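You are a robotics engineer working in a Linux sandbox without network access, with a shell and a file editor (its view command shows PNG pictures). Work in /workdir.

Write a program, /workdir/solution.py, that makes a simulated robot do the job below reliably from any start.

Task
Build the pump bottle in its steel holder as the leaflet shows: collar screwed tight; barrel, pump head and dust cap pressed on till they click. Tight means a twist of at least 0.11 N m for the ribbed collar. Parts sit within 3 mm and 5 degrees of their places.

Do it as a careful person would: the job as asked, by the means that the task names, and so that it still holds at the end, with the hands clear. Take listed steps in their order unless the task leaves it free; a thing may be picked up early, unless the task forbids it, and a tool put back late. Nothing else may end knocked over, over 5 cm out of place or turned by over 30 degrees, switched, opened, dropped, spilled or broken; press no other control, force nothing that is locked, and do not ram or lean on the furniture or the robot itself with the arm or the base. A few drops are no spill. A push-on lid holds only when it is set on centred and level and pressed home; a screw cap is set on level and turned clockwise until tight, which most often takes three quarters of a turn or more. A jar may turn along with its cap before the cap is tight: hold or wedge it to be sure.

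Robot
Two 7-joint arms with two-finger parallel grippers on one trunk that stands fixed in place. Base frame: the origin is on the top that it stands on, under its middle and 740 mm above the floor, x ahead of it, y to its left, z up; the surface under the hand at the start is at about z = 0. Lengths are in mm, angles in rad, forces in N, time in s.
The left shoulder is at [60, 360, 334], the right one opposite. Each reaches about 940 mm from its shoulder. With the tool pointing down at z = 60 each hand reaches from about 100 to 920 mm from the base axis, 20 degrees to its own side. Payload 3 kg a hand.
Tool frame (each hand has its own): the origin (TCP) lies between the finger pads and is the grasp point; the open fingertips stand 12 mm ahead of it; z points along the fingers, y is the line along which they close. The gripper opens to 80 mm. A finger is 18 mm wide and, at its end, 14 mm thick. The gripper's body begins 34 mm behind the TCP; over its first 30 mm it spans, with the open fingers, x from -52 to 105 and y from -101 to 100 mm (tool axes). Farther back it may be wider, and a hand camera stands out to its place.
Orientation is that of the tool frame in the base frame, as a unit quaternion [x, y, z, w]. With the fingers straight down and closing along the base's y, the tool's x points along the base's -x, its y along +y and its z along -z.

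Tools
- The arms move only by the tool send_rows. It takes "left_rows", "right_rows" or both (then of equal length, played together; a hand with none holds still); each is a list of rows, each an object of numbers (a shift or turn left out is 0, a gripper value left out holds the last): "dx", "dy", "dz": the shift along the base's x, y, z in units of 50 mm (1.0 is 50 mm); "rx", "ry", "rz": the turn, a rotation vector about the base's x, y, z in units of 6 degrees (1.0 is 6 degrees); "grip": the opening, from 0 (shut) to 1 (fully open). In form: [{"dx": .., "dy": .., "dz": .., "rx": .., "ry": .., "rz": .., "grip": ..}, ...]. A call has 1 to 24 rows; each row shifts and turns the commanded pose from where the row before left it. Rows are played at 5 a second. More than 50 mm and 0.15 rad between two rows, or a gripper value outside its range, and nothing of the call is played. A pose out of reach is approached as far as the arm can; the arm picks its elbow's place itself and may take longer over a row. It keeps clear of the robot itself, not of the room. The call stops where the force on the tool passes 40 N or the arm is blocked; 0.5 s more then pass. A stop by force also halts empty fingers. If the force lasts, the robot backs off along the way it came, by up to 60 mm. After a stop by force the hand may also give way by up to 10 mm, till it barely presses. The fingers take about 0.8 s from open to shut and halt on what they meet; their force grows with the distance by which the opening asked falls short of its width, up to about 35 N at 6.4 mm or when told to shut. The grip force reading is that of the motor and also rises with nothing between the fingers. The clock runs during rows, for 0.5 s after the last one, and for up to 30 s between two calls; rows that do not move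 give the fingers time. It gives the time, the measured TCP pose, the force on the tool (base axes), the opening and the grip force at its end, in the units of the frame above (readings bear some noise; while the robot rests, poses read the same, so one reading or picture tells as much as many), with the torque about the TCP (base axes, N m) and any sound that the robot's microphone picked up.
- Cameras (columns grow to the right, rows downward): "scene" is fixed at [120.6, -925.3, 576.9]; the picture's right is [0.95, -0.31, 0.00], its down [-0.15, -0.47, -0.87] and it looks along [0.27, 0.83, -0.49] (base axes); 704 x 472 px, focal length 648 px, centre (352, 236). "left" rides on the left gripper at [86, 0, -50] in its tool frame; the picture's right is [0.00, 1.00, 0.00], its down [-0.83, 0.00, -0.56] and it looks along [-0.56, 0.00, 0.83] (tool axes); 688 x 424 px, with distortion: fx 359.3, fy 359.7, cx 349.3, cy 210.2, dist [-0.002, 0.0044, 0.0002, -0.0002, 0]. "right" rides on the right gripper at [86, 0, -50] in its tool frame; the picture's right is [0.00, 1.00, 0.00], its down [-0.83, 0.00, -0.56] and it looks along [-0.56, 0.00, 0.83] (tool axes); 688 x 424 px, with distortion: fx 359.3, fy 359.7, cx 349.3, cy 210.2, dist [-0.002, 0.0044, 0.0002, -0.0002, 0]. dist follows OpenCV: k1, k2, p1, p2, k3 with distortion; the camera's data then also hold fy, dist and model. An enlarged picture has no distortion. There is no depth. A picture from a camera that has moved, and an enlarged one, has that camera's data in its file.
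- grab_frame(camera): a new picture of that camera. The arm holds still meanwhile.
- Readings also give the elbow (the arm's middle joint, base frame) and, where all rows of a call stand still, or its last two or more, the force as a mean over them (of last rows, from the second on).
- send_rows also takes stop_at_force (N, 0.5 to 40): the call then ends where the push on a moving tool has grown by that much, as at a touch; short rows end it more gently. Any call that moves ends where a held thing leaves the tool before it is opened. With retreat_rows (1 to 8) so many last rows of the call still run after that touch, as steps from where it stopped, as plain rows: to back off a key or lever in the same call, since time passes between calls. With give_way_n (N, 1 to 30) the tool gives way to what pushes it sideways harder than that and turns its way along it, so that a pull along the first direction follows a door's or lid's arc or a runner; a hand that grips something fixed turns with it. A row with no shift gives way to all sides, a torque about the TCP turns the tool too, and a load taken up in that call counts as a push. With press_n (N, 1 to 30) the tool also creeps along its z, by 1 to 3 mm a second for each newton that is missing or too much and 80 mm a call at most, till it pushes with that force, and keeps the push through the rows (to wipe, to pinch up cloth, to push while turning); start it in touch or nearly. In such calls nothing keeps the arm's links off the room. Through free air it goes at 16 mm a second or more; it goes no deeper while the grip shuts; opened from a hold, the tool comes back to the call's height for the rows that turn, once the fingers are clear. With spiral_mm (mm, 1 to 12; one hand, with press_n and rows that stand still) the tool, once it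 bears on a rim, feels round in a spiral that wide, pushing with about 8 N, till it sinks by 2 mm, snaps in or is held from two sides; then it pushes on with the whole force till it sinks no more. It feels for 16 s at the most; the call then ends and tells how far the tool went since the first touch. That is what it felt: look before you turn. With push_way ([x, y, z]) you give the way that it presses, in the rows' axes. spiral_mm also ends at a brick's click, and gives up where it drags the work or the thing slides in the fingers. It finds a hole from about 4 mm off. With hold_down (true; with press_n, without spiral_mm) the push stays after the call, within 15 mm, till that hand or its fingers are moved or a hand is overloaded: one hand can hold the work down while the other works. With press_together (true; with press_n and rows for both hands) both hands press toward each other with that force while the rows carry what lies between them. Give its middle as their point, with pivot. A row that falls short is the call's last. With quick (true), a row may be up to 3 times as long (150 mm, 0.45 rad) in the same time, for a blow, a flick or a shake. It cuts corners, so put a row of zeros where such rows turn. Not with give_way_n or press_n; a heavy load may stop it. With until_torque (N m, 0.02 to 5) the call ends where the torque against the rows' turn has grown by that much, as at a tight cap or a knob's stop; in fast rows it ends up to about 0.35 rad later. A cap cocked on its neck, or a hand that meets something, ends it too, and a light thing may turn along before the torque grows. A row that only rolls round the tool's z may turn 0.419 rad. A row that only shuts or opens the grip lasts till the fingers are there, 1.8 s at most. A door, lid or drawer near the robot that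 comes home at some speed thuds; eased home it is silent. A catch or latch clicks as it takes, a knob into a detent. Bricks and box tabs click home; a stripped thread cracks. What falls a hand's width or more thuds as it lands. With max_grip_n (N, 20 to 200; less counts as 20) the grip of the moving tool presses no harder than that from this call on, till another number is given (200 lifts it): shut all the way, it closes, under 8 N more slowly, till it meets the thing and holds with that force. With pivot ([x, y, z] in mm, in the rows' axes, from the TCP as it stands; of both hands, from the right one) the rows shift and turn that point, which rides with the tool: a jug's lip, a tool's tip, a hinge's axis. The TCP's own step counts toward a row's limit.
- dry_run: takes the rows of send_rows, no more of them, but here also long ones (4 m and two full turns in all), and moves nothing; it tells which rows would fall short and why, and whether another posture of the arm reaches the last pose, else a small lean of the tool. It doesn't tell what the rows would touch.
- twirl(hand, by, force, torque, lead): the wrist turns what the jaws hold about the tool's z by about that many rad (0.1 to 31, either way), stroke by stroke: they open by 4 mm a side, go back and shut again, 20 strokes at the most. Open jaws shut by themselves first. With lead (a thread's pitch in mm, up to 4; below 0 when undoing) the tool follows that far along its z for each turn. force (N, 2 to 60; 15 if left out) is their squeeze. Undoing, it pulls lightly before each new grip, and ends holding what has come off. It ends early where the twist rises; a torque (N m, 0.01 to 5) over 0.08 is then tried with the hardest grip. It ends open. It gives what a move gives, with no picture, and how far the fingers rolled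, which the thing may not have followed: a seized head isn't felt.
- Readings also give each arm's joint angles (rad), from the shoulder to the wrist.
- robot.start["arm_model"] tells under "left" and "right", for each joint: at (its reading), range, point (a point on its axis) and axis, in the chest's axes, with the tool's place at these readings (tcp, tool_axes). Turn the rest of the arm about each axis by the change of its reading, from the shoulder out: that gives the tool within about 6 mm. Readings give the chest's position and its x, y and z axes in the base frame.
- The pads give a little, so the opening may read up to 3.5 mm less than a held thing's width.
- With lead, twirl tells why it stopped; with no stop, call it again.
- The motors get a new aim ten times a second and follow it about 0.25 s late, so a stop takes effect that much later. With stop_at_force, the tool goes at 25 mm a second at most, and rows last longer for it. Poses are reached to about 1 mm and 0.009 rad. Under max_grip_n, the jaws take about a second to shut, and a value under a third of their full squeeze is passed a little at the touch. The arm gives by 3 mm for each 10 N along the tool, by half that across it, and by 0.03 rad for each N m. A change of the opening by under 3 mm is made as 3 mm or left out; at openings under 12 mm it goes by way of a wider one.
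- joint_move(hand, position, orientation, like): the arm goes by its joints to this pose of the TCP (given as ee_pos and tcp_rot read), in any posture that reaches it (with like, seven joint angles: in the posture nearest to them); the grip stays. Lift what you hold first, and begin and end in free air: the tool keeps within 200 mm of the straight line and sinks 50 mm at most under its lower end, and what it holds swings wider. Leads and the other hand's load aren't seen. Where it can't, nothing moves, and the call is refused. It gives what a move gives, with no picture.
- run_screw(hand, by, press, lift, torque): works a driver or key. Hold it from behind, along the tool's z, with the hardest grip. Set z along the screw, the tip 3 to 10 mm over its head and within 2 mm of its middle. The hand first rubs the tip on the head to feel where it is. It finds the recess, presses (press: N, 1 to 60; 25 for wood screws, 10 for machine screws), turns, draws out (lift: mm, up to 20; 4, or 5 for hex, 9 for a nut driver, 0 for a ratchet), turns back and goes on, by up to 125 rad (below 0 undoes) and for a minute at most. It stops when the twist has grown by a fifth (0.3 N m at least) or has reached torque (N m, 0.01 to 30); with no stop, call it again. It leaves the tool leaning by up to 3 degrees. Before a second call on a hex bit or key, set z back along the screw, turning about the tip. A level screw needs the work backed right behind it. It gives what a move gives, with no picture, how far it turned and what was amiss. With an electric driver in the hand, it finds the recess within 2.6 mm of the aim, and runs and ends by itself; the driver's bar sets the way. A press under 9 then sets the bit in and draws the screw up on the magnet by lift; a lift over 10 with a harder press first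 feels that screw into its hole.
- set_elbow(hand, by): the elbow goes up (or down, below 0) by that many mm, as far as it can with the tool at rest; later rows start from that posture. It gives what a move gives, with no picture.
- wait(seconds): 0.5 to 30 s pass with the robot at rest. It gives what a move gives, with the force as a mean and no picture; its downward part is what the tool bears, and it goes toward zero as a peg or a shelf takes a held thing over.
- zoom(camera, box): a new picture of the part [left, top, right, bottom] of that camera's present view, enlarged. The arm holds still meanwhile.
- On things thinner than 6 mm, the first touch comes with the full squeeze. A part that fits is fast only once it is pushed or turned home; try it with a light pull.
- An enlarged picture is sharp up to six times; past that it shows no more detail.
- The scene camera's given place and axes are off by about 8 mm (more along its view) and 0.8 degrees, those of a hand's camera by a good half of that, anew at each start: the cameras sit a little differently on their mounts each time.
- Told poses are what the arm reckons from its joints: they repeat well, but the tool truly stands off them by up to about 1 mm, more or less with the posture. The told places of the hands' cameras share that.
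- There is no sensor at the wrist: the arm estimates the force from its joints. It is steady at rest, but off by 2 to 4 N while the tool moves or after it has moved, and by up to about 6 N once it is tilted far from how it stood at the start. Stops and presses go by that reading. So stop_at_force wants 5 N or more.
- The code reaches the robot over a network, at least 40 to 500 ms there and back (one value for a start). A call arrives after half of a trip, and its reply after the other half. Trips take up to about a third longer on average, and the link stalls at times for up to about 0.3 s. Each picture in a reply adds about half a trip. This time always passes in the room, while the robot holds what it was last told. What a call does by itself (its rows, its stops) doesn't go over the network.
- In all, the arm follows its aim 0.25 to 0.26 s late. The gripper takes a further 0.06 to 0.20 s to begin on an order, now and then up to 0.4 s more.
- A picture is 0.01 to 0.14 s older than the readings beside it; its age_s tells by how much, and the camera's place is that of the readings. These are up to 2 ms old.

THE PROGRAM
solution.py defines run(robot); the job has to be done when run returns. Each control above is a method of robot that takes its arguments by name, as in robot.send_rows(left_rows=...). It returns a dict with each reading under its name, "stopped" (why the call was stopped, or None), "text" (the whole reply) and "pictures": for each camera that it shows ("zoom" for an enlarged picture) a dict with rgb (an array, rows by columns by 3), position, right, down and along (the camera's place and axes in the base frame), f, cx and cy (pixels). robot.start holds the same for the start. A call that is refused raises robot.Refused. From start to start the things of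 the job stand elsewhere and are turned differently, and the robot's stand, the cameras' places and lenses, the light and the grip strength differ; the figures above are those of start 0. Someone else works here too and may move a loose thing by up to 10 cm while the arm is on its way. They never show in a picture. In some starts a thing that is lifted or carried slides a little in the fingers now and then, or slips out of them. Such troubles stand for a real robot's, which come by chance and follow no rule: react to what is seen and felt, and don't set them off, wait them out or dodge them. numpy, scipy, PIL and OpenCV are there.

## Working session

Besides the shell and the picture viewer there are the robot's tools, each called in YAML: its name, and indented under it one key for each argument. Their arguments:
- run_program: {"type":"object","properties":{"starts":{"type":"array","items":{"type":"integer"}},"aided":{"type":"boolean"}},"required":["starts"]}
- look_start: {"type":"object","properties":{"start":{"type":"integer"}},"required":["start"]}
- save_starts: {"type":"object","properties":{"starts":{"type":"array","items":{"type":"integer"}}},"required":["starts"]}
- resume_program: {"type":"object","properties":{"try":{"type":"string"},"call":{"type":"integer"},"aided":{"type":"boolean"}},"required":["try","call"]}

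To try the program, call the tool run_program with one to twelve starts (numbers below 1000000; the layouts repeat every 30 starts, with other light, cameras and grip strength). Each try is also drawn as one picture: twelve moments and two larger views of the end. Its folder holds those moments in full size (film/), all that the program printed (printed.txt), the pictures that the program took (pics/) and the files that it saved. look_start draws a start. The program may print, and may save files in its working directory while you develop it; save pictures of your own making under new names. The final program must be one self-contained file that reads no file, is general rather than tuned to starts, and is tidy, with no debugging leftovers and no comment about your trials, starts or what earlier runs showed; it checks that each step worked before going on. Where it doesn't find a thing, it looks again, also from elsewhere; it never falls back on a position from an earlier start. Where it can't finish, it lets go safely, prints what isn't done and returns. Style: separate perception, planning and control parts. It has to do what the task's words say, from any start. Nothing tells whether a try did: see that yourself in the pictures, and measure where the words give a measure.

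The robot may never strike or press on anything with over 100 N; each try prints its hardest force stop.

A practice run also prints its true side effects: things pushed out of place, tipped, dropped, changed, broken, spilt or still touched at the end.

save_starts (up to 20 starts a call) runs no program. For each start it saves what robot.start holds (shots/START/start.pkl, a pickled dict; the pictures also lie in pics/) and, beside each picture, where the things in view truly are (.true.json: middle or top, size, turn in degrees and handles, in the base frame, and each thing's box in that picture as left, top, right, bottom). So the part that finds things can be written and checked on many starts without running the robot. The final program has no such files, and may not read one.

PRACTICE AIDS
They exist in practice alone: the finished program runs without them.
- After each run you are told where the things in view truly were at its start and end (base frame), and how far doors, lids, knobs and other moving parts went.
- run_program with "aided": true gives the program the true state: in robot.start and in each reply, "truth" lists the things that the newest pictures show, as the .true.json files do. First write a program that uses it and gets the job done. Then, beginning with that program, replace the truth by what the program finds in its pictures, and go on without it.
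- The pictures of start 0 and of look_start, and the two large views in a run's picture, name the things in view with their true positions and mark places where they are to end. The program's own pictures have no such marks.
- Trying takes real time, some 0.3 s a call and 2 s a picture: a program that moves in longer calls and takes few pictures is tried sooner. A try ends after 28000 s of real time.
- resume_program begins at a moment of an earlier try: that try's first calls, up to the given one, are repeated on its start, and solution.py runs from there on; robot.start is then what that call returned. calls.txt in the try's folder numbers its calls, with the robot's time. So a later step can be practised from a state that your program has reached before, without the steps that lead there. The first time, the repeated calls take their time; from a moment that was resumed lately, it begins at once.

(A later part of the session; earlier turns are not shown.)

```bash
cd /workdir && sed -n 520,749p src/30_control.py
```

```text
                self.watch.locate(left, kind)
            thing = world.things[kind]
            grasp = self.pick(left, thing, left.planner.top_grasps(thing, left.pose, shunned) if thing.lean < 5 else [])
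            if grasp is None:
                self.transfer(thing)
                shunned = None
            elif left.opening < kind.width + (-0.2 if kind is HEAD else 1.5):
                return left.rise(25)
            else:
                # The pads are on the head's nozzle, or the part has keeled over.
                shunned, world.things[kind] = left.pose.yaw, thing
                left.release(grasp.opening)
                left.rise(60)
        raise Setback(f"the {kind.name} cannot be taken from above")

    def pick(self, arm, thing, grasps):
        """Closes the hand on a part by the first grasp that there is a way to."""
        kind = thing.kind
        for grasp in islice(grasps, 16):
            hover = grasp.pose.moved(max(thing.skin()[:, 2].max() + 35 - grasp.pose.position[2], 45) * UP)
            arm.grip(grasp.opening)
            if not arm.travel(hover, [grasp.pose, grasp.pose.moved(130 * UP)]):
                continue
            if self.watch.still_there(arm, thing) is None:
                raise Setback(f"the {kind.name} has moved")
            arm.line_up(hover.position - 16 * UP, 0.8)
            if arm.feel((grasp.pose.position[2] - arm.pose.position[2]) * UP, 4.0, 8.0) > 2.5:
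                raise Setback(f"the fingers met something beside the {kind.name}")
            arm.grip(0)
            if not kind.least_width - 4 < arm.opening < kind.girth + 4:
                raise Setback(f"the fingers did not close on the {kind.name}")
            arm.load = Load.of(thing, arm.pose)
            arm.load.base[1] = arm.load.axis[1] = 0.0
            del self.world.things[kind]
            return grasp
        return None

    def transfer(self, thing):
        """Brings a part to a free spot near the left arm, and stands it up if that can be done."""
        spots = self.left.planner.free_spots(thing.kind, thing.middle)
        for side, righting in choose_carriers(self.planners, thing, spots):
            arm = self.arms[side]
            self.take_over(arm)
            seen = thing if arm is self.left else self.watch.locate(arm, thing.kind)
            options = list(arm.planner.transfers(seen, arm.pose, spots, righting))
            grasp = self.pick(arm, seen, [grasp for grasp, _ in options])
            if grasp is not None:
                arm.rise(30)
                return self.put_down(arm, spots, next(lean for g, lean in options if g is grasp))
        raise Setback(f"the {thing.kind.name} cannot be reached")

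    def put_down(self, arm, spots, lean=0.0):
        """Puts the held part on one of the spots; where it meets something early, on another one."""
        kind, retries = arm.load.kind, 2
        for low, spot in product((False, True), spots):
            poses = (pose for pose in islice(arm.planner.landings(arm.load, [spot], arm.pose, lean), 6)
                     if abs(lean) < 45 or self.left.planner.can_right(arm.load.thing(pose), spots))
            pose = next((pose for pose in poses if arm.travel(pose.moved(50 * UP), [pose], low)), None)
            if pose is None:
                continue
            arm.feel(pose.moved(9 * UP).position - arm.pose.position, step=5.0, force=9.0)
            if arm.feel_down(TCP, pose.position[2]) > 12 and retries:
                retries -= 1
                arm.rise(40)
                continue
            thing = arm.load.thing(pose)
            arm.release(kind.girth + 12)
            self.world.things[kind] = thing if thing.lean > 45 else Thing(kind, np.r_[thing.base[:2], BOARD_TOP])
            self.watch.candidates.pop(kind, None)
            return arm.rise(max(thing.skin()[:, 2].max() + 35 - arm.pose.position[2], 40))
        raise Setback(f"there is no room to put the {kind.name} down")

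    # ---- at the bottle

    def set_on(self, kind):
        """Lowers the held part onto the bottle until it rests there, and lets it go."""
        world, arm = self.world, self.left
        below, goal = world.stack[-1], world.seated(kind, loose=True).base
        entry = np.r_[goal[:2], max(thing.at(thing.kind.height)[2] for thing in world.stack) + 3]
        hover = entry + 50 * UP
        yaws = arm.planner.bottle_yaws(arm.load, goal, arm.pose)
        if not any(arm.travel(arm.load.carrier(hover, yaw), [arm.load.carrier(goal, yaw)]) for yaw in yaws):
            raise Setback("there is no way to the bottle")
        yaw = arm.pose.yaw
        world.reached = max(world.reached, world.mounted + (kind,), key=len)
        for _ in range(3):
            if self.watch.still_there(arm, below) is None:
                raise Setback("the bottle has moved")
            self.watch.check_load(arm)
            arm.move(arm.load.carrier(entry + 20 * UP, yaw), step=12)
            arm.line_up(entry, 0.4, arm.load.base)
            gap = arm.feel_down(arm.load.base, goal[2])
            self.watch.note("gap", gap, arm.pose.place(arm.load.base) - goal)
            if gap > 2.5:
                arm.press(10, spiral_mm=3)
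                arm.press(2, rows=8)
                gap = arm.pose.place(arm.load.base)[2] - goal[2]
                self.watch.note("gap after spiral", gap, arm.pose.place(arm.load.base) - goal)
            if gap <= 2.5:
                placed = arm.pose.place(arm.load.base)
                arm.release(kind.width + 14)
                world.mount(Thing(kind, np.r_[(placed if level_distance(placed, goal) > 1.5 else goal)[:2], goal[2]]))
                return arm.rise(kind.height - kind.hold + FINGERTIP + 15)
            arm.move(arm.pose.at_height(arm.load.carrier(hover, yaw).position[2]), step=10)
        raise Setback(f"the {kind.name} does not go on")

    def go_over(self, point):
        """Brings the left hand, fingers down, to a point over the bottle."""
        arm = self.left
        if level_distance(arm.pose.position, point) < 5 and abs(arm.pose.tilt) < 5:
            arm.move(Pose(point, arm.pose.yaw), step=12)
        else:
            arm.travel_to_any(Pose(point, arm.pose.yaw + turn) for turn in (0, 60, -60, 120, -120))

    def press_home(self, kind):
        """Presses on the part's top with the shut fingers until it clicks."""
        arm, top = self.left, self.world.seated(kind, loose=True).at(kind.height + FINGERTIP)
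        self.go_over(top + 20 * UP)
        arm.grip(0)
        arm.line_up(top + 5 * UP, 0.6)
        gap = arm.feel_down(TCP, top[2] - kind.rest)
        self.watch.note("press gap", gap)
        if gap > kind.rest + 3.5:
            raise Setback(f"the {kind.name} stands too high to be pressed")
        for force in (14, 20, 25, 30, 30):
            reply = arm.press(force, rows=8)
            self.watch.note("press", force, arm.pose.position - top, arm.read("force"), reply.get("heard"))
            if "snap" in reply.get("heard", ""):
                break
        arm.rise(40)

    def run_down(self, force, beyond):
        """Turns the collar down its thread, and on by `beyond` degrees. Pressing on it keeps the
        bottle from turning along."""
        arm, world = self.left, self.world
        seat, opening = world.seated(COLLAR).base, COLLAR.girth + 14
        left = 360 * (world.things[COLLAR].base[2] - seat[2]) / THREAD_PITCH + beyond
        least, most = arm.planner.widest_arc(seat + COLLAR.hold * UP, opening)
        arm.grip(opening)
        arm.travel_to_any(Pose(seat + (COLLAR.hold + 45) * UP, yaw) for yaw in np.linspace(most, least, 5))
        arm.line_up(seat + (COLLAR.hold + 28) * UP, 0.6)
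        for _ in range(16):
            if left < 5:
                break
            arm.move(arm.pose, arm.pose.turned(arm.free_turn(most - arm.pose.yaw)))
            grasp = seat + (COLLAR.hold + 2 + THREAD_PITCH * max(left - beyond, 0) / 360) * UP
            if arm.feel(grasp - arm.pose.position, step=4.0, force=8.0) > 3:
                raise Setback("the fingers met something beside the collar")
            stroke = arm.free_turn(-min(left, arm.pose.yaw - least))
            arm.grip(0)
            arm.press(force)
            count = int(abs(stroke) / 8) + 1
            arm.play([{"rz": stroke / count / 6}] * count, press_n=force)
            self.watch.note("stroke", stroke, arm.pose.position, arm.read("force"))
            arm.press(2, rows=8)
            arm.grip(opening)
            left += stroke
        arm.rise(50)
        if self.watch.seat_gap(COLLAR) > SEATED:
            raise Setback("the collar has not gone down its thread")

    def tighten(self):
        """Turns the collar while the other hand holds the barrel, until both feel it tight."""
        for hold, turn in plan_tightening(self.planners)[:4]:
            holder, turner = self.arms[hold.side], self.arms[turn.side]
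            turner.park()
            try:
                tight = (self.enter(holder, hold, HOLDING_OPENING, shut=True)
                         and self.enter(turner, turn, COLLAR.girth + 14, shut=False)
                         and self.wind_up(holder, turner))
            finally:
                self.leave(turner, turn, COLLAR.girth + 14)
                self.leave(holder, hold, HOLDING_OPENING)
            if tight:
                return
        self.take_over(self.left)
        self.run_down(force=28, beyond=120)
        self.faults.append("the collar is screwed down, but its twist could not be measured")

    def enter(self, arm, stance, opening, shut):
        """Brings a hand round the bottle; tells whether it got there."""
        grasp, near, *_ = stance.way
        arm.grip(opening)
        try:
            arm.swing(stance.way[-1], stance.posture)
        except Setback:
            return False
        if not arm.can_follow(stance.way[::-1] + ([] if shut else [grasp.turned(-STROKE)])):
            return False
        arm.move(near.at_height(grasp.position[2] + 110), step=15)
        for pose in (near.at_height(grasp.position[2] + 25), grasp):
            if arm.feel(pose.position - arm.pose.position, step=5.0, force=9.0) > 3:
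                return False
        if shut:
            arm.grip(0)
        return not shut or abs(arm.opening - BARREL.width) < 3.5

    def leave(self, arm, stance, opening):
        if level_distance(arm.pose.position, stance.way[0].position) < 60:
            arm.grip(opening)
            onward = [pose for pose in stance.way if pose.position[2] > arm.pose.position[2] + 5]
            if onward:
                arm.move(*onward, step=15)
        arm.park()

    def wind_up(self, holder, turner):
        """Turns the collar in small steps until the twist shows in both hands."""
        def twists():
            return np.array([turner.read("torque")[2], -holder.read("torque")[2]])

        start = turner.pose
        for _ in range(14):
            turner.grip(0)
            rest = np.mean([twists() for _ in range(3) if turner.play([STILL])], 0)
            felt = []
            for _ in range(int(STROKE)):
                turner.play([{"rz": -1 / 6}])
                felt.append(twists() - rest)
                self.watch.note("twist", felt[-1], turner.read("force"), holder.read("force"))
                if (felt[-1] > (2 * TIGHT, 3 * TIGHT)).all():
                    return True
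            if np.mean(felt[-6:], 0).min() > 1.8 * TIGHT:
                return True
            turner.grip(COLLAR.girth + 14)
            turner.move(start)
        return False


def run(robot):
    Builder(robot).build()
```

```bash
cd /workdir && sed -n 1,340p src/20_planning.py
```

```text
# ======================================================================================
# Planning
# ======================================================================================

CAMERA_PLACE = np.array([86.0, 0.0, -50.0])
CAMERA_AXES = np.array([[0.0, 1.0, 0.0], [-0.8274, 0.0, -0.5615], [-0.5615, 0.0, 0.8274]])
FULL_OPENING = 80.0
FINGERTIP = 12.0
LEAFLET_DEPTH = 220.0       # with its stand
CEILING = 820.0             # a lamp hangs over the table
HOLDING_OPENING = 64.0      # of the hand that comes to hold the barrel
STROKE = 24.0               # degrees by which the collar is turned at a time while it is held


@dataclass
class Pose:
    """A pose of a hand. Tilt 0 points the fingers straight down and 90 levels them, camera on
    top; roll then leans the hand over one finger; yaw turns the whole about the vertical."""
    position: np.ndarray
    yaw: float
    tilt: float = 0.0
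    roll: float = 0.0

    @cached_property
    def axes(self):
        turn = Rotation.from_euler("ZXY", (self.yaw, self.roll, self.tilt), degrees=True)
        return turn.as_matrix() * (-1, 1, -1)

    @classmethod
    def of(cls, position, axes):
        yaw, roll, tilt = Rotation.from_matrix(axes * (-1, 1, -1)).as_euler("ZXY", degrees=True)
        return cls(np.asarray(position, float), yaw, tilt, roll)

    @classmethod
    def looking_at(cls, point, yaw, tilt, distance):
        pose = cls(point, yaw, tilt)
        return pose.moved(-pose.axes @ (distance * CAMERA_AXES[2] + CAMERA_PLACE))

    def place(self, local):
        return self.position + local @ self.axes.T

    def moved(self, shift):
        return replace(self, position=self.position + shift)

    def at_height(self, z):
        return self.moved((z - self.position[2]) * UP)

    def turned(self, angle):
        return replace(self, yaw=self.yaw + angle)

    def angle_to(self, other):
        return np.degrees(Rotation.from_matrix(other.axes @ self.axes.T).magnitude())

    def toward(self, other, step, angle):
        """Even steps of at most `step` mm and `angle` degrees that end at the other pose."""
        shift = other.position - self.position
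        angles = np.array([self.yaw, self.tilt, self.roll])
        turn = np.array([other.yaw, other.tilt, other.roll]) - angles
        count = int(max(np.linalg.norm(shift) / step, np.linalg.norm(turn) / angle) + 0.999) or 1
        return [Pose(self.position + s * shift, *(angles + s * turn))
                for s in np.arange(1, count + 1) / count]


class Load(Thing):
    """A held part, in the axes of the tool."""

    @classmethod
    def of(cls, thing, pose):
        return cls(thing.kind, (thing.base - pose.position) @ pose.axes, thing.axis @ pose.axes)

    def thing(self, pose):
        return Thing(self.kind, pose.place(self.base), pose.axes @ self.axis)

    def carrier(self, base, yaw, lean=0.0):
        """The hand's pose that brings the part's base to a point, leaning by the given angle."""
        pose = Pose(base, yaw, lean + np.degrees(np.arctan2(self.axis[0], -self.axis[2])))
        return pose.moved(-pose.axes @ self.base)


def box_skin(x, y, z, step):
    """Points on the faces of a box."""
    grid = np.stack(np.meshgrid(*(np.linspace(a, b, int(np.ceil(abs(b - a) / step)) + 1)
                                  for a, b in (x, y, z))), -1).reshape(-1, 3)
    return grid[((grid == grid.min(0)) | (grid == grid.max(0))).any(1)]


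def with_margin(points, margin):
    return np.c_[points, np.full(len(points), margin)]


class Hand:
    """The gripper's shape: points in tool axes, each with the room (mm) it wants around it."""
    BODY = np.vstack([
        with_margin(box_skin((-19, 19), (-102, 102), (-45, -34), 9), 2),     # palm
        with_margin(box_skin((-26, 26), (-102, 102), (-104, -45), 11), 3),
        with_margin(box_skin((-53, -26), (-17, 17), (-80, -43), 9), 2),      # plug
        with_margin(box_skin((73, 96), (-22, 22), (-70, -50), 9), 2),        # camera
        with_margin(box_skin((80, 108), (-22, 22), (-85, -62), 9), 2),
        with_margin(box_skin((26, 80), (-10, 10), (-98, -72), 11), 3),
        with_margin(box_skin((-44, 44), (-100, 90), (-155, -106), 16), 6),   # flange
        with_margin(box_skin((-42, 42), (-42, 42), (-290, -155), 22), 12)])
    PAD = box_skin((-10, 10), (0, 14), (-6, FINGERTIP), 5)
    SHANK = np.vstack([box_skin((-10.5, 10.5), (5, 20), (-18, -6), 7),
                       box_skin((-10.5, 10.5), (8, 28), (-34, -18), 7)])

    # The same roughly, as balls (middle and radius).
    BALLS = np.array([(0, -32, -10, 30), (0, 32, -10, 30), (0, -68, -70, 50), (0, 0, -70, 55), (0, 68, -70, 50),
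                      (86, 0, -68, 32), (0, -45, -130, 58), (0, 40, -130, 58), (0, 0, -200, 55), (0, 0, -265, 55)],
                     float)

    @classmethod
    def skin(cls, opening):
        finger = np.vstack([cls.PAD, cls.SHANK]) + opening / 2 * Y
        return np.vstack([with_margin(np.vstack([finger, finger * (1, -1, 1)]), 0), cls.BODY])

    @classmethod
    def finger_hulls(cls, opening):
        return [(part + opening / 2 * Y) * (1.1, side, 1.1)
                for part in (cls.PAD, cls.SHANK) for side in (-1, 1)]


class Chain:
    """The joints of one arm."""

    def __init__(self, model, chest, chest_axes):
        self.home, self.limits = np.array(model["at"]), np.array(model["range"])
        self.points = chest + np.array(model["point"]) @ chest_axes
        self.axes = unit(np.array(model["axis"]) @ chest_axes)
        self.tcp = chest + np.array(model["tcp"]) @ chest_axes
        self.tool = (np.array(model["tool_axes"]) @ chest_axes).T
        self.shoulder = self.points[0]
        self.plain = np.array([self.home[0], 0.2, 0.0, 2.1, 0.0, 0.9, self.limits[6].mean()])
        tcp, tool, _, axes = self.forward(self.plain[None])
        self.ahead, self.senses = bearing(tcp[0] - self.shoulder), np.sign(axes[0, :, 2])
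        self.plain_yaw = Pose.of(tcp[0], tool[0]).yaw

    def swing_to(self, pose):
        """How far the plain posture must be turned at the shoulder to face a pose."""
        return wrap(bearing(pose.place(-200 * UP) - self.shoulder) - self.ahead)

    def easy_yaw(self, pose):
        """The yaw at which the wrist is in the middle of its range at a pose's place."""
        return self.plain_yaw + self.swing_to(pose)

    def unwound(self, pose, last_joint=None):
        """The same pose, with a yaw that counts the wrist's turns from the middle of its range:
        for the given angle of the last joint, or else for one that is within that range."""
        yaw = self.easy_yaw(pose)
        if last_joint is not None:
            yaw += self.senses[6] * np.degrees(last_joint - self.plain[6])
        return replace(pose, yaw=yaw + wrap(pose.yaw - yaw))

    def forward(self, angles):
        """For many postures: the tool's place and axes, and each joint's point and axis."""
        turn, shift = np.tile(np.eye(3), (len(angles), 1, 1)), np.zeros((len(angles), 3))
        points, axes = [], []
        for point, axis, angle in zip(self.points, self.axes, (angles - self.home).T):
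            points.append(turn @ point + shift)
            axes.append(turn @ axis)
            turn = turn @ Rotation.from_rotvec(angle[:, None] * axis).as_matrix()
            shift = points[-1] - turn @ point
        return turn @ self.tcp + shift, turn @ self.tool, np.stack(points, 1), np.stack(axes, 1)

    def seeds(self, poses):
        """Plain postures, elbow up, that are turned toward the poses."""
        angles = np.tile(self.plain, (len(poses), 1))
        for row, pose in zip(angles, poses):
            swing = self.swing_to(pose)
            row[0] += self.senses[0] * np.radians(swing)
            row[6] += self.senses[6] * np.radians(wrap(pose.yaw - swing - self.plain_yaw))
        return angles

    def solve(self, poses, angles=None, spare=0.12):
        """Postures for the poses, `spare` rad clear of the joints' ends, and which ones exist."""
        low, high = self.limits[:, 0] + spare, self.limits[:, 1] - spare
        high[3], low[3] = self.limits[3, 1] - 0.04, 0.6
        angles = np.clip(self.seeds(poses) if angles is None else angles, low, high)
        places, turns = np.array([p.position for p in poses]), np.array([p.axes for p in poses])
        free = np.ones(angles.shape)
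        for _ in range(40):
            tcp, tool, points, axes = self.forward(angles)
            error = np.c_[(places - tcp) / 300,
                          Rotation.from_matrix(turns @ tool.transpose(0, 2, 1)).as_rotvec()]
            done = np.abs(error).max(1) < 2e-3
            if done.all():
                break
            slopes = np.concatenate([np.cross(axes, tcp[:, None] - points) / 300, axes], -1)
            free[:] = 1
            for _ in range(2):
                used = slopes * free[..., None]
                gram = used.transpose(0, 2, 1) @ used + 2e-3 * np.eye(6)
                step = (used @ np.linalg.solve(gram, error[..., None]))[..., 0]
                free *= ~(((angles <= low) & (step < 0)) | ((angles >= high) & (step > 0)))
            step /= np.maximum(np.abs(step).max(1, keepdims=True) / 0.35, 1)
            angles = np.clip(angles + step, low, high)
        return angles, done

    def skin(self, angles):
        """Balls (middle and radius) that cover forearm and wrist in each posture."""
        _, _, points, axes = self.forward(angles)
        elbow, wrist, across = points[:, 3], points[:, 5], axes[:, 5]
        balls = [(elbow + s * (wrist - elbow), 70 if s < 0.6 else 60) for s in (0.2, 0.4, 0.6, 0.8, 1)]
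        balls += [(wrist + s * (elbow - wrist) + 85 * across, 50) for s in (0, 0.15, 0.3)]
        return np.stack([with_margin(*ball) for ball in balls], 1)

    def body(self, angles, hand=Hand.BALLS):
        """Balls that cover the whole arm in each posture: three for the upper arm come first."""
        tcp, tool, points, _ = self.forward(angles)
        upper = [with_margin(points[:, 1] + s * (points[:, 3] - points[:, 1]), 70) for s in (0.4, 0.7, 1)]
        placed = np.dstack([tcp[:, None] + hand[:, :3] @ tool.transpose(0, 2, 1), np.tile(hand[:, 3], (len(tcp), 1))])
        return np.concatenate([np.stack(upper, 1), self.skin(angles), placed], 1)

    def pose(self, angles):
        tcp, tool, _, _ = self.forward(angles[None])
        return Pose.of(tcp[0], tool[0])


@dataclass
class World:
    """What is known about the table, and how much room it leaves."""
    columns: list                                   # the robot's feet and trunk: (top, radius)
    board: Board = field(default_factory=lambda: Board(np.zeros(3), Y, np.full(2, np.inf)))
    leaflet: Leaflet = None
    things: dict = field(default_factory=dict)      # by kind
    mounted: tuple = ()                             # the kinds that are on the bottle
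    reached: tuple = ()                             # the kinds that have ever been brought there

    @property
    def stack(self):
        return [self.things[kind] for kind in (HOLDER,) + self.mounted]

    @property
    def skyline(self):
        """How high over the board the loose parts reach, any of which may have been moved."""
        return max([PUMP.height] + [thing.skin()[:, 2].max() - BOARD_TOP for kind, thing in self.things.items()
                                    if kind not in self.mounted])

    def seated(self, kind, loose=False):
        """Where a part belongs; `loose`: where it stands before it is pressed or screwed."""
        stack = self.stack
        below = stack[min(STEPS.index(kind), len(stack) - 1)]
        return Thing(kind, np.r_[below.base[:2], stack[0].base[2] + kind.seat + loose * kind.rest])

    def seat_gap(self, thing):
        """How far a part stands over its seat; infinite if it is not upright on the bottle."""
        offset = thing.base - self.seated(thing.kind).base
        on = thing.lean < 5 and np.hypot(*offset[:2]) < 6 and -2 < offset[2] < thing.kind.rest + 2.5
        return offset[2] if on else np.inf

    def mount(self, top):
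        """Notes that a part is the topmost one on the bottle, with all earlier ones under it."""
        under = STEPS[:STEPS.index(top.kind)]
        for kind in under[len(self.mounted):]:
            self.things[kind] = Thing(kind, top.base + (kind.seat - top.kind.seat) * UP)
        self.things[top.kind], self.mounted = top, under + (top.kind,)
        for thing in self.stack[:-1]:
            thing.base = np.r_[top.base[:2], thing.base[2]]

    def headroom(self, skin):
        """The least height of a skin's points over the table and the board."""
        beside = self.board.outside(skin[..., :3])
        over = np.hypot(np.maximum(beside, 0), np.maximum(skin[..., 2] - BOARD_TOP, 0))
        over += np.minimum(np.maximum(beside, skin[..., 2] - BOARD_TOP), 0)
        return (np.minimum(over, skin[..., 2]) - skin[..., 3]).min(-1)

    def wall_gap(self, points):
        """How far the points are in front of the wall that the leaflet stands against."""
        away = np.cross(self.board.length, UP)
        edge = self.leaflet.foot @ away if self.leaflet else self.board.middle @ away + self.board.half[1]
        return edge + LEAFLET_DEPTH - points @ away

    def leeway(self, skin):
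        """The least distance from a skin's points to the room and to the robot's fixed parts."""
        gaps = [np.maximum(np.linalg.norm(skin[..., :2] - top[:2], axis=-1) - radius, skin[..., 2] - top[2])
                for top, radius in self.columns]
        return (np.min(gaps + [self.wall_gap(skin[..., :3]), CEILING - skin[..., 2]], 0) - skin[..., 3]).min(-1)

    def room(self, skin, without=(), robot=True):
        """The least distance from a skin's points to what stands on the table."""
        points = skin[..., :3]
        low, high = points.reshape(-1, 3).min(0) - 160, points.reshape(-1, 3).max(0) + 160
        gaps = [thing.distance(points) for kind, thing in self.things.items()
                if kind not in without and ((thing.base > low) & (thing.base < high)).all()]
        gaps.append(self.leaflet.distance(points) - 2 if self.leaflet else np.full(points.shape[:-1], np.inf))
        room = (np.min(gaps, 0) - skin[..., 3]).min(-1)
        return np.minimum(room, self.leeway(skin)) if robot else room

    def air(self, skin, without=()):
        """The least distance to the things, and to all that may be on the bottle unseen."""
        gaps = [self.seated(kind, loose=True).distance(skin[..., :3]) - skin[..., 3]
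                for kind in self.reached if kind not in without]
        return np.min([self.room(skin, without, robot=False)] + [gap.min(-1) for gap in gaps], 0)


def posed(skin, poses):
    return np.stack([np.c_[pose.place(skin[:, :3]), skin[:, 3]] for pose in poses])


def gap_between(balls, others):
    distance = np.linalg.norm(balls[..., :, None, :3] - others[..., None, :, :3], axis=-1)
    return (distance - balls[..., :, None, 3] - others[..., None, :, 3]).min((-1, -2))


def between_postures(corners, step):
    """Postures at most `step` rad apart that lead from the first of the corners through the others."""
    return np.vstack([np.linspace(a, b, int(np.abs(b - a).max() / step) + 2)[1:]
                      for a, b in zip(corners, corners[1:])])


@dataclass
class Grasp:
    pose: Pose
    opening: float
    merit: float


class Planner:
    """Chooses poses and paths for one arm that are within its reach and clear of the world."""

    def __init__(self, world, chain):
        self.world, self.chain = world, chain

    def strain(self, poses):
        """How awkward each pose is for the elbow; infinite if the arm cannot take it with its
        wrist and forearm clear."""
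        if not poses:
            return np.zeros(0)
        angles, found = self.chain.solve(poses)
        links, elbow = self.chain.skin(angles), angles[:, 3]
        found &= (elbow > 0.85) & (self.world.room(links) > 0) & (self.world.headroom(links) > 0)
        return np.where(found, 20 * np.maximum(1.3 - elbow, 0) + 50 * np.maximum(elbow - 2.7, 0), np.inf)

    def reachable(self, poses):
        return np.isfinite(self.strain(poses))

    def at_ease(self, pose):
        """The pose moved toward or away from the shoulder to where the hand turns freely."""
        offset = (pose.position - self.chain.shoulder) * (1, 1, 0)
```

```bash
cd /workdir && sed -n 340,661p src/20_planning.py
```

```text
        offset = (pose.position - self.chain.shoulder) * (1, 1, 0)
        distance = np.linalg.norm(offset)
        return pose.moved((np.clip(distance, 350, 500) - distance) * unit(offset))

    def turn(self, start, goal):
        """By how many degrees the hand has to turn, given how far the wrist goes."""
        return self.chain.unwound(goal).yaw - start.yaw

    def routes(self, start, goal, opening, load=None, low=False):
        """Ways to a goal: up, across and down. The hand turns on the straight way across, or else
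        between two places where it is at ease. Unless `low`, it crosses higher than any loose part."""
        world, skin, without = self.world, Hand.skin(opening), ()
        if load is not None:
            skin, without = np.vstack([skin, with_margin(load.skin(), 0)]), (load.kind,)
        leeway = min(world.leeway(posed(skin, [start, goal])).min(), 15) - 2

        def lowest(end, eased, heights):
            for z in heights:
                a, b = (pose.at_height(max(z, pose.position[2])) for pose in (start, end))
                way = [a, self.at_ease(a), self.at_ease(b), b] if eased else [a, b]
                swept = posed(skin, [a] + [pose for p, q in zip(way, way[1:]) for pose in p.toward(q, 20, 10)])
                if (world.headroom(swept).min() > (10 if low else world.skyline + 10)
                        and world.leeway(swept).min() > leeway and world.air(swept, without).min() > 14):
                    return z, way + [end]
            return np.inf, None

        if not self.reachable([goal])[0]:
            return
        turn, heights = self.turn(start, goal), np.arange(min(start.position[2], goal.position[2]), 480, 20)
        uneasy = any(level_distance(self.at_ease(pose).position, pose.position) > 20 for pose in (start, goal))
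        for turn in (turn, turn - np.copysign(360, turn))[:1 + (abs(turn) > 150)]:
            end, tried = replace(goal, yaw=start.yaw + turn), {}
            for eased in (False, True) * 2 if uneasy else (False,) * 2:
                z, way = lowest(end, eased, heights[heights > tried.get(eased, -np.inf)])
                tried[eased] = z + 90
                if way is not None and self.chain.solve(way[1:])[1].all() and (
                        z <= start.position[2] or self.chain.solve(way[:1])[1].all()):
                    yield way

    def joint_paths(self, angles, posture, others, load=None):
        """Ways by the joints to a posture, straight or through a third one, that keep the arm
        clear of the room and of the balls `others`; the shortest first."""
        world, chain, hand, without = self.world, self.chain, Hand.BALLS, ()
        if load is not None:
            hand, without = np.vstack([hand, with_margin(load.skin()[::4], 5)]), (load.kind,)

        def gaps(postures):
            body = chain.body(postures, hand)
            limbs, fist = body[:, 3:], body[:, -len(hand):]
            spread = np.linalg.norm((body[..., :3] - chain.shoulder)[..., :2], axis=-1) + body[..., 3]
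            return np.c_[world.headroom(limbs) - world.skyline, world.air(limbs, without), world.leeway(limbs),
                         gap_between(body, others), gap_between(fist, body[:, :2]), 760 - spread.max(1)]

        random, mixes = np.random.default_rng(0), (0, 0.5, 1)
        vias = angles + random.choice(mixes, (200, 7)) * (posture - angles)
        vias += random.normal(size=vias.shape) * (0.3, 0.4, 0.3, 0.4, 0.2, 0.5, 0.2)
        vias = np.clip(vias, chain.limits[:, 0] + 0.15, chain.limits[:, 1] - 0.15)
        lengths = np.linalg.norm(vias - angles, axis=1) + np.linalg.norm(vias - posture, axis=1)
        least = np.minimum(gaps(np.array([angles, posture])).min(0) - 4, 25)
        for corners in [[angles, posture]] + [[angles, via, posture] for via in vias[np.argsort(lengths)]]:
            if (gaps(between_postures(corners, 0.08)) > least).all():
                yield between_postures(corners, 0.8)

    def viewpoints(self, point, start, opening, earlier=(), subject=()):
        """Poses from which the camera sees a point well, from another side than `earlier` ones."""
        poses = [Pose.looking_at(point, start.yaw + turn, tilt, distance)
                 for turn in range(-180, 180, 30) for tilt in (0, -15, 20, 35)
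                 for distance in (175, 225, 290, 370)]
        cost = np.array([np.linalg.norm(pose.position - start.position) / 8
                         + np.linalg.norm(pose.position - point) / 4
                         + abs(self.turn(start, pose)) / 6 + abs(pose.tilt) / 2 for pose in poses])
        sights = np.array([pose.place(CAMERA_PLACE) - point for pose in poses])
        for pose in earlier:
            cost += 4 * np.maximum(42 - angle_between(sights, pose.place(CAMERA_PLACE) - point), 0)
        rays = point + unit(sights)[:, None] * np.arange(20, 170, 12)[:, None]
        for kind, thing in self.world.things.items():
            if kind not in subject:
                cost += 6 * np.clip(15 - thing.distance(rays).min(1), 0, 25)
        cost += 4 * self.strain(poses)
        world, skin = self.world, Hand.skin(opening)
        for k in np.argsort(cost)[:np.isfinite(cost).sum()]:
            there = posed(skin, [poses[k]])[0]
            if min(world.air(there), world.leeway(there)) > 18 and world.headroom(there) > world.skyline + 12:
                yield poses[k]

    def clearance(self, pose, opening, thing):
        """The room that a hand has on its way straight down to a part that it is to hold."""
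        swept = posed(Hand.skin(opening), [pose.moved(rise * UP) for rise in (0, 10, 24, 45, 80)])
        if self.world.headroom(swept[0]) < 1.8 or thing.distance(swept[:3, :, :3]).min() < 1.8:
            return -1.0
        return self.world.room(swept, (thing.kind,)).min()

    def rate(self, poses, thing):
        """The grasps that are possible at the poses, with as wide an opening as there is room for."""
        grasps = []
        strains = np.maximum(self.strain(poses), self.strain([pose.moved(130 * UP) for pose in poses]))
        for pose, strain in zip(poses, strains):
            for play in (7.0, 4.5, 2.5) if np.isfinite(strain) else ():
                opening = thing.kind.girth + 2 * play
                room = self.clearance(pose, opening, thing)
                if room > min(play, 4.0) - 1.5:
                    grasps.append(Grasp(pose, opening, min(room, 12.0) + 2 * play - strain))
                    break
        return grasps

    def top_grasps(self, thing, start, shunned=None):
        """Grasps straight from above for an upright part, the best first. Given a `shunned` yaw,
        only those that close across it."""
        yaws = [yaw for yaw in start.yaw + np.arange(-180, 180, 10)
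                if shunned is None or abs((yaw - shunned) % 180 - 90) < 16]
        grasps = self.rate([Pose(thing.at(thing.kind.hold), yaw) for yaw in yaws], thing)
        return sorted(grasps, key=lambda g: abs(self.turn(start, g.pose)) / 40 - g.merit)

    def slanted_grasps(self, thing, start):
        """Grasps for a part that leans, lies or stands out of the way, each with the lean that
        the part has in that hand's upright plane."""
        kind = thing.kind
        if 8 < thing.lean < 172:
            sides = [(bearing(thing.axis), thing.lean), (bearing(thing.axis) + 180, -thing.lean)]
        else:
            sides = [(start.yaw + turn, sign * 180 * (thing.lean > 90))
                     for turn in range(-180, 180, 20) for sign in ((1, -1) if thing.lean > 90 else (1,))]
        step, rolls = (5 if len(sides) == 2 else 10), (0,)
        if abs(thing.lean - 90) < 8:
            rolls = (0, -10, 10, -18, 18)
        poses, leans = [], {}
        for (yaw, lean), tilt, roll in product(sides, range(-40, 61, step), rolls):
            pose = Pose(thing.at(kind.waist), yaw, tilt, roll)
            for back in (0, 2, 4, 6, 8, 10):
                drawn = pose.moved(-back * pose.axes[:, 2])
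                skin = posed(Hand.skin(kind.girth + 9), [drawn])
                if self.world.headroom(skin)[0] > 2.5 and thing.distance(skin[0, :, :3]).min() > 2.5:
                    poses.append(drawn)
                    leans[id(drawn)] = lean
                    break
        return [(grasp, leans[id(grasp.pose)]) for grasp in self.rate(poses, thing)]

    def free_spots(self, kind, near):
        """Places on the board where a part may be put down, the best first."""
        world = self.world
        spots = table_grid(20.0).reshape(-1, 3)
        spots = spots[world.board.outside(spots) < -kind.radius - 20]
        room = world.room(with_margin(spots + 10 * UP, kind.radius)[:, None], (kind,))
        reach = np.linalg.norm((spots - self.chain.shoulder)[:, :2], axis=1)
        holder = np.linalg.norm(spots - world.things[HOLDER].base, axis=1)
        merit = (np.minimum(room, 60) + np.minimum(holder, 140) / 3 - np.linalg.norm(spots - near, axis=1) / 30
                 - np.maximum(np.abs(reach - 550) - 130, 0))
        chosen = []
        for k in np.argsort(-merit):
            if room[k] > 18 and all(level_distance(spots[k], spot) > 45 for spot in chosen):
                chosen.append(spots[k])
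        return chosen[:8]

    def landings(self, load, spots, start, lean=0.0):
        """Poses that put a held part down on one of the spots with the given lean."""
        kind = load.kind
        for spot in spots:
            poses = []
            for turn in range(-180, 180, 20):
                pose = load.carrier(spot, start.yaw + turn, lean)
                thing = load.thing(pose)
                lowest = thing.base[2] - kind.depth(thing.axis)
                poses.append(pose.moved(np.r_[(spot - thing.middle)[:2], spot[2] - lowest]))
            poses.sort(key=lambda pose: abs(self.turn(start, pose)))
            for pose, within in zip(poses, self.reachable(poses)):
                if within and self.clearance(pose, kind.girth + 12, load.thing(pose)) > 8:
                    yield pose

    def transfers(self, thing, start, spots, righting=True):
        """Ways to bring a part to a free spot, as a grasp and the lean to put it down with.
        With `righting` it is stood up; one that is upside down is laid on its side first."""
        kind, options = thing.kind, []
        slack = 0.5 * np.degrees(np.arctan2(kind.footing, kind.height / 2))
        for grasp, lean in self.slanted_grasps(thing, start):
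            load = Load.of(thing, grasp.pose)
            goal = np.copysign(90, lean) * (abs(lean) > 135) if righting else lean
            for left in np.arange(0, slack + 0.1, 4.0) * np.sign(lean):
                pose = load.carrier(np.zeros(3), 0.0, goal + left)
                floor = -kind.depth(load.thing(pose).axis)
                skin = posed(Hand.skin(kind.girth + 12), [pose])[0]
                if (skin[:, 2] - skin[:, 3]).min() - floor > 2.5 and abs(pose.tilt) < 66:
                    cost = (abs(left) + max(abs(pose.tilt), abs(grasp.pose.tilt)) / 5
                            + abs(grasp.pose.roll) / 2 - grasp.merit)
                    options.append((cost, grasp, load, goal + left))
                    break
        tried = []
        for _, grasp, load, lean in sorted(options, key=lambda option: option[0]):
            if len(tried) < 16 and all(grasp.pose.angle_to(pose) > 2 * len(tried) + 4 for pose in tried):
                tried.append(grasp.pose)
                if next(self.landings(load, spots, grasp.pose, lean), None) is not None:
                    yield grasp, lean

    def can_right(self, thing, spots):
        return next(self.transfers(thing, Pose(thing.base, 0.0), spots), None) is not None

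    def bottle_yaws(self, load, goal, start):
        """The yaws at which the hand has room to bring its load onto the bottle, nearest first."""
        poses = sorted((load.carrier(goal, start.yaw + turn) for turn in range(-180, 180, 30)),
                       key=lambda pose: abs(self.turn(start, pose)))
        rooms = self.world.room(posed(Hand.skin(load.kind.girth + 14), poses),
                                (HOLDER,) + self.world.mounted)
        return [pose.yaw for pose, good in zip(poses, self.reachable(poses) & (rooms > 6)) if good]

    def widest_arc(self, point, opening):
        """The least and the greatest yaw of the longest turn that the hand has room for on the bottle."""
        yaws = self.chain.easy_yaw(Pose(point, 0.0)) + np.arange(-140, 141, 5)
        rooms = self.world.room(posed(Hand.skin(opening), [Pose(point, yaw) for yaw in yaws]),
                                (HOLDER,) + self.world.mounted)
        free = np.flatnonzero(rooms > min(rooms.max() - 6, 9))
        return yaws[max(np.split(free, np.flatnonzero(np.diff(free) > 1) + 1), key=len)[[0, -1]]]

    def lookouts(self, start, height):
        """Poses high over the table that are near to where the hand is, the nearest first."""
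        above = start.at_height(max(height, start.position[2]))
        poses = [above] + [replace(above.moved(distance * heading(angle)), tilt=0.0, roll=0.0)
                           for distance in (80, 180) for angle in range(0, 360, 45)]
        return [above] + [pose for pose, within in zip(poses[1:], self.reachable(poses[1:])) if within]

    def parking(self):
        """Where the hand waits, high up and turned away from the board."""
        angle = 0.0 if self.chain.shoulder[1] > 0 else -125.0
        return Pose(self.chain.shoulder + (370 if angle == 0 else 480) * heading(angle), angle).at_height(420.0)

    def postures(self, way):
        """Postures, plain and twisted, that can follow a way: for each the room that it leaves
        and its angles at both ends."""
        world, limits = self.world, self.chain.limits
        spread = np.array([0.9, 0.7, 1.2, 0.5, 2.7, 1.5, 3.0])
        angles = self.chain.seeds(way[:1]) + spread * np.random.default_rng(0).uniform(-1, 1, (60, 7))
        angles = np.vstack([self.chain.seeds(way[:1]), angles])
        merit, first = np.full(len(angles), 20.0), None
        for pose in way:
            before = angles
            angles, found = self.chain.solve([pose] * len(angles), angles)
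            if first is None:
                first = angles
            else:
                found &= np.abs(angles - before).max(1) < 0.7
            links = self.chain.skin(angles)
            spare = np.minimum(angles - limits[:, 0], limits[:, 1] - angles) + 0.15 * np.eye(7)[3]
            gap = np.minimum(world.room(links), world.headroom(links) + 5)
            merit = np.minimum(merit, np.where(found, np.minimum(gap, 60 * spare.min(1)), -1))
            merit, first, angles = (values[merit > 2] for values in (merit, first, angles))
            if not len(merit):
                return []
        merit -= 8 * np.abs(angles[:, 2]) + np.abs(angles[:, 4])
        distinct = []
        for k in np.argsort(-merit):
            if all(np.abs(first[k] - first[other]).max() > 0.3 for other in distinct):
                distinct.append(k)
        return [(merit[k], first[k], angles[k]) for k in distinct]

    def side_holds(self):
        """Ways out from the grasps round the barrel, each with the room that it leaves."""
        world = self.world
        for yaw, (tilt, height) in product(range(-180, 180, 15), ((-70, 57), (88, 45))):
            outward = heading(yaw) * np.sign(tilt)
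            pose = Pose(world.things[BARREL].at(height) + 6 * outward, yaw, tilt)
            back = pose.moved(10 * outward + 25 * UP)
            way = [pose] + [back.moved(rise * UP) for rise in (0, 70, 140, 210, 280)]
            swept = posed(Hand.skin(HOLDING_OPENING), way)
            room = world.room(swept, world.mounted).min()
            if room > 4 and world.headroom(swept).min() > 2:
                yield way, room


def choose_carriers(planners, thing, spots):
    """Which arms can bring a part to a free spot, and whether upright; the best way first."""
    for righting in (True, False):
        options = []
        for side, planner in planners.items():
            for grasp, _ in islice(planner.transfers(thing, Pose(thing.base, 0.0), spots, righting), 1):
                awkward = abs(grasp.pose.tilt) / 3 * (thing.lean < 45) + abs(grasp.pose.roll) / 3
                options.append((awkward + 3 * (side != "left") - grasp.merit, side))
        yield from ((side, righting) for _, side in sorted(options))


@dataclass
class Stance:
    """How one arm comes to the bottle: a way from the grasp outward, and its posture out there."""
    side: str
    way: list
    posture: np.ndarray
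    merit: float
    hand: np.ndarray
    links: np.ndarray


def plan_tightening(planners):
    """Pairs of stances in which one arm holds the barrel while the other turns the collar by
    a stroke, the roomiest first."""
    def stances(way, room, hand, checked, shares):
        """For each arm. The links are those at the given shares of the way out."""
        return [[Stance(side, way, far, merit + min(room, 15), hand,
                        planner.chain.body(near + np.outer(shares, far - near), Hand.BALLS[-2:]).reshape(-1, 4))
                 for merit, near, far in planner.postures(checked)] for side, planner in planners.items()]

    world, holds, turns = planners["left"].world, [], []
    for way, room in planners["left"].side_holds():
        hand = posed(Hand.skin(HOLDING_OPENING), way[:1])[0]
        holds.append((cKDTree(hand[:, :3]), stances(way, room, hand, way, [0])))
    for yaw in np.arange(-180, 180, 15) + STROKE / 2:
        pose = Pose(world.things[COLLAR].at(COLLAR.hold + 3), yaw)
        way = [pose, pose.moved(80 * UP), pose.moved(160 * UP)]
        swept = [pose.turned(-STROKE * s) for s in (1, 0.5, 0)]
        hand = posed(Hand.skin(COLLAR.girth + 14)[::2], swept).reshape(-1, 4)
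        room = world.room(hand, world.mounted)
        if room > 4:
            turns.append((hand, stances(way, room, hand, [swept[0]] + way, [0, 0.5, 1])))
    plans = []
    for (tree, holders), (hand, turners) in product(holds, turns):
        pairs = [pair for k in range(2) for pair in product(holders[k][:10], turners[1 - k][:4])]
        gap = (tree.query(hand[:, :3], distance_upper_bound=40)[0] - hand[:, 3]).min() - 3 if pairs else 0
        options = []
        for holder, turner in pairs if gap > 3 else ():
            arms = min(gap_between(holder.links, turner.links), gap_between(holder.links, hand[::3]),
                       gap_between(turner.links, holder.hand[::5]))
            merit = holder.merit + turner.merit + min(gap, 10) / 2 + min(arms, 45) / 3
            if arms > 20:
                options.append((merit + 3 * (turner.side == "left"), holder, turner))
        plans += sorted(options, key=lambda option: -option[0])[:1]
    return [plan[1:] for plan in sorted(plans, key=lambda plan: -plan[0])]
```

```bash
cd /workdir && cat dev/sub.py; grep -h 'left the tool' runs/03*/log.txt | cut -c1-330 | head -12; ls runs | tail -12; free -m; nproc
```

```text
def sub(f,a,b,n=1):
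    f={'k':'/workdir/src/00_parts.py','v':'/workdir/src/10_perception.py','p':'/workdir/src/20_planning.py','c':'/workdir/src/30_control.py','t':'/workdir/dev/tail.py'}.get(f,f)
    s=open(f).read(); assert s.count(a)>=1,(f,a); assert n!=1 or s.count(a)==1,(f,a,s.count(a)); open(f,'w').write(s.replace(a,b))
def between(f,a,b,new):
    f={'k':'/workdir/src/00_parts.py','v':'/workdir/src/10_perception.py','p':'/workdir/src/20_planning.py','c':'/workdir/src/30_control.py','t':'/workdir/dev/tail.py'}.get(f,f)
    s=open(f).read(); assert s.count(a)==1,(a,s.count(a)); i=s.index(a); j=s.index(b,i); open(f,'w').write(s[:i]+new+s[j:])
282 435.0 0/2 send_rows left 8  [351.3 -95.8 184.2] -136.0 0.2 -0.2 [0.7, 1.9, -0.2] 0.0 stopped in row 6 (left hand): the held thing left the tool;  ['heard:thud']
165 244.7 0/2 send_rows left 2  [ 329.7 -160.5  153.1] -25.8 -0.1 0.2 [0.5, -0.5, 0.4] 19.5 stopped in row 2 (left hand): the held thing left the tool;  
125 146.5 0/1 send_rows left 4  [162.5 -90.1 111.4] -149.6 -0.4 -0.1 [0.0, -1.0, -2.3] 0.0 stopped in row 4 (left hand): the held thing left the tool;  
355 413.4 0/2 send_rows left 3  [ 213.1 -207.8  110.9] 100.7 0.3 -0.1 [-0.2, -0.7, -2.6] 25.7 stopped in row 3 (left hand): the held thing left the tool;  
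57 89.3 0/1 send_rows left 2  [ 374.2 -107.2   96.6] -30.6 -0.2 -0.2 [0.7, 0.1, -1.9] 0.0 stopped in row 2 (left hand): the held thing left the tool;  
631 922.7 0/1 send_rows right 2  [ 417.7 -525.3   99.5] -165.1 -0.0 -0.6 [1.6, -0.1, -0.5] 17.3 stopped in row 2 (right hand): the held thing left the tool; 
693 1014.9 0/2 send_rows right 12  [ 423.5 -303.1  159.1] 115.1 -9.9 0.0 [-0.1, -0.5, 0.1] 0.0 stopped in row 9 (right hand): the held thing left the tool; ['heard:thud']
745 1086.5 0/1 send_rows left 2  [ 421.7 -347.4   59.6] 120.0 10.0 0.3 [-1.3, 1.2, 0.5] 28.6 stopped in row 2 (left hand): the held thing left the tool;  
799 1165.1 0/1 send_rows left 4  [ 421.3 -347.9  143.7] 119.9 10.0 -0.2 [0.2, 2.1, 1.9] 20.1 stopped in row 4 (left hand): the held thing left the tool;  
192 282.7 0/3 send_rows left 2  [ 332.3 -133.7   63.1] -83.0 34.6 0.1 [-2.0, 0.3, 13.5] 0.0 q1.1,0.8,-0.0,1.6,-0.2,1.3,-0.2 stopped in row 2 (left hand): the held thing left the tool;  
279 411.9 0/2 send_rows left 2  [329.2 -80.4 152. ] -173.2 -0.1 0.1 [-1.0, -1.4, -1.5] 25.2 q1.2,0.2,-0.2,2.3,0.1,0.6,-2.1 stopped in row 2 (left hand): the held thing left the tool;  
347 491.3 0/2 send_rows left 2  [328.9 -78.2 151.6] -129.6 -0.1 -0.0 [-0.2, -0.5, 0.4] 0.0 q0.8,0.2,0.2,2.3,-0.1,0.6,-1.2 stopped in row 2 (left hand): the held thing left the tool;  
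033_start16
034_start16
035_start16
036_start16
037_start1
037_start14
037_start16
037_start17
037_start20
037_start27
037_start3
037_start9
               total        used        free      shared  buff/cache   available
Mem:            3984         354        3241          13         624        3630
Swap:              0           0           0
2
```

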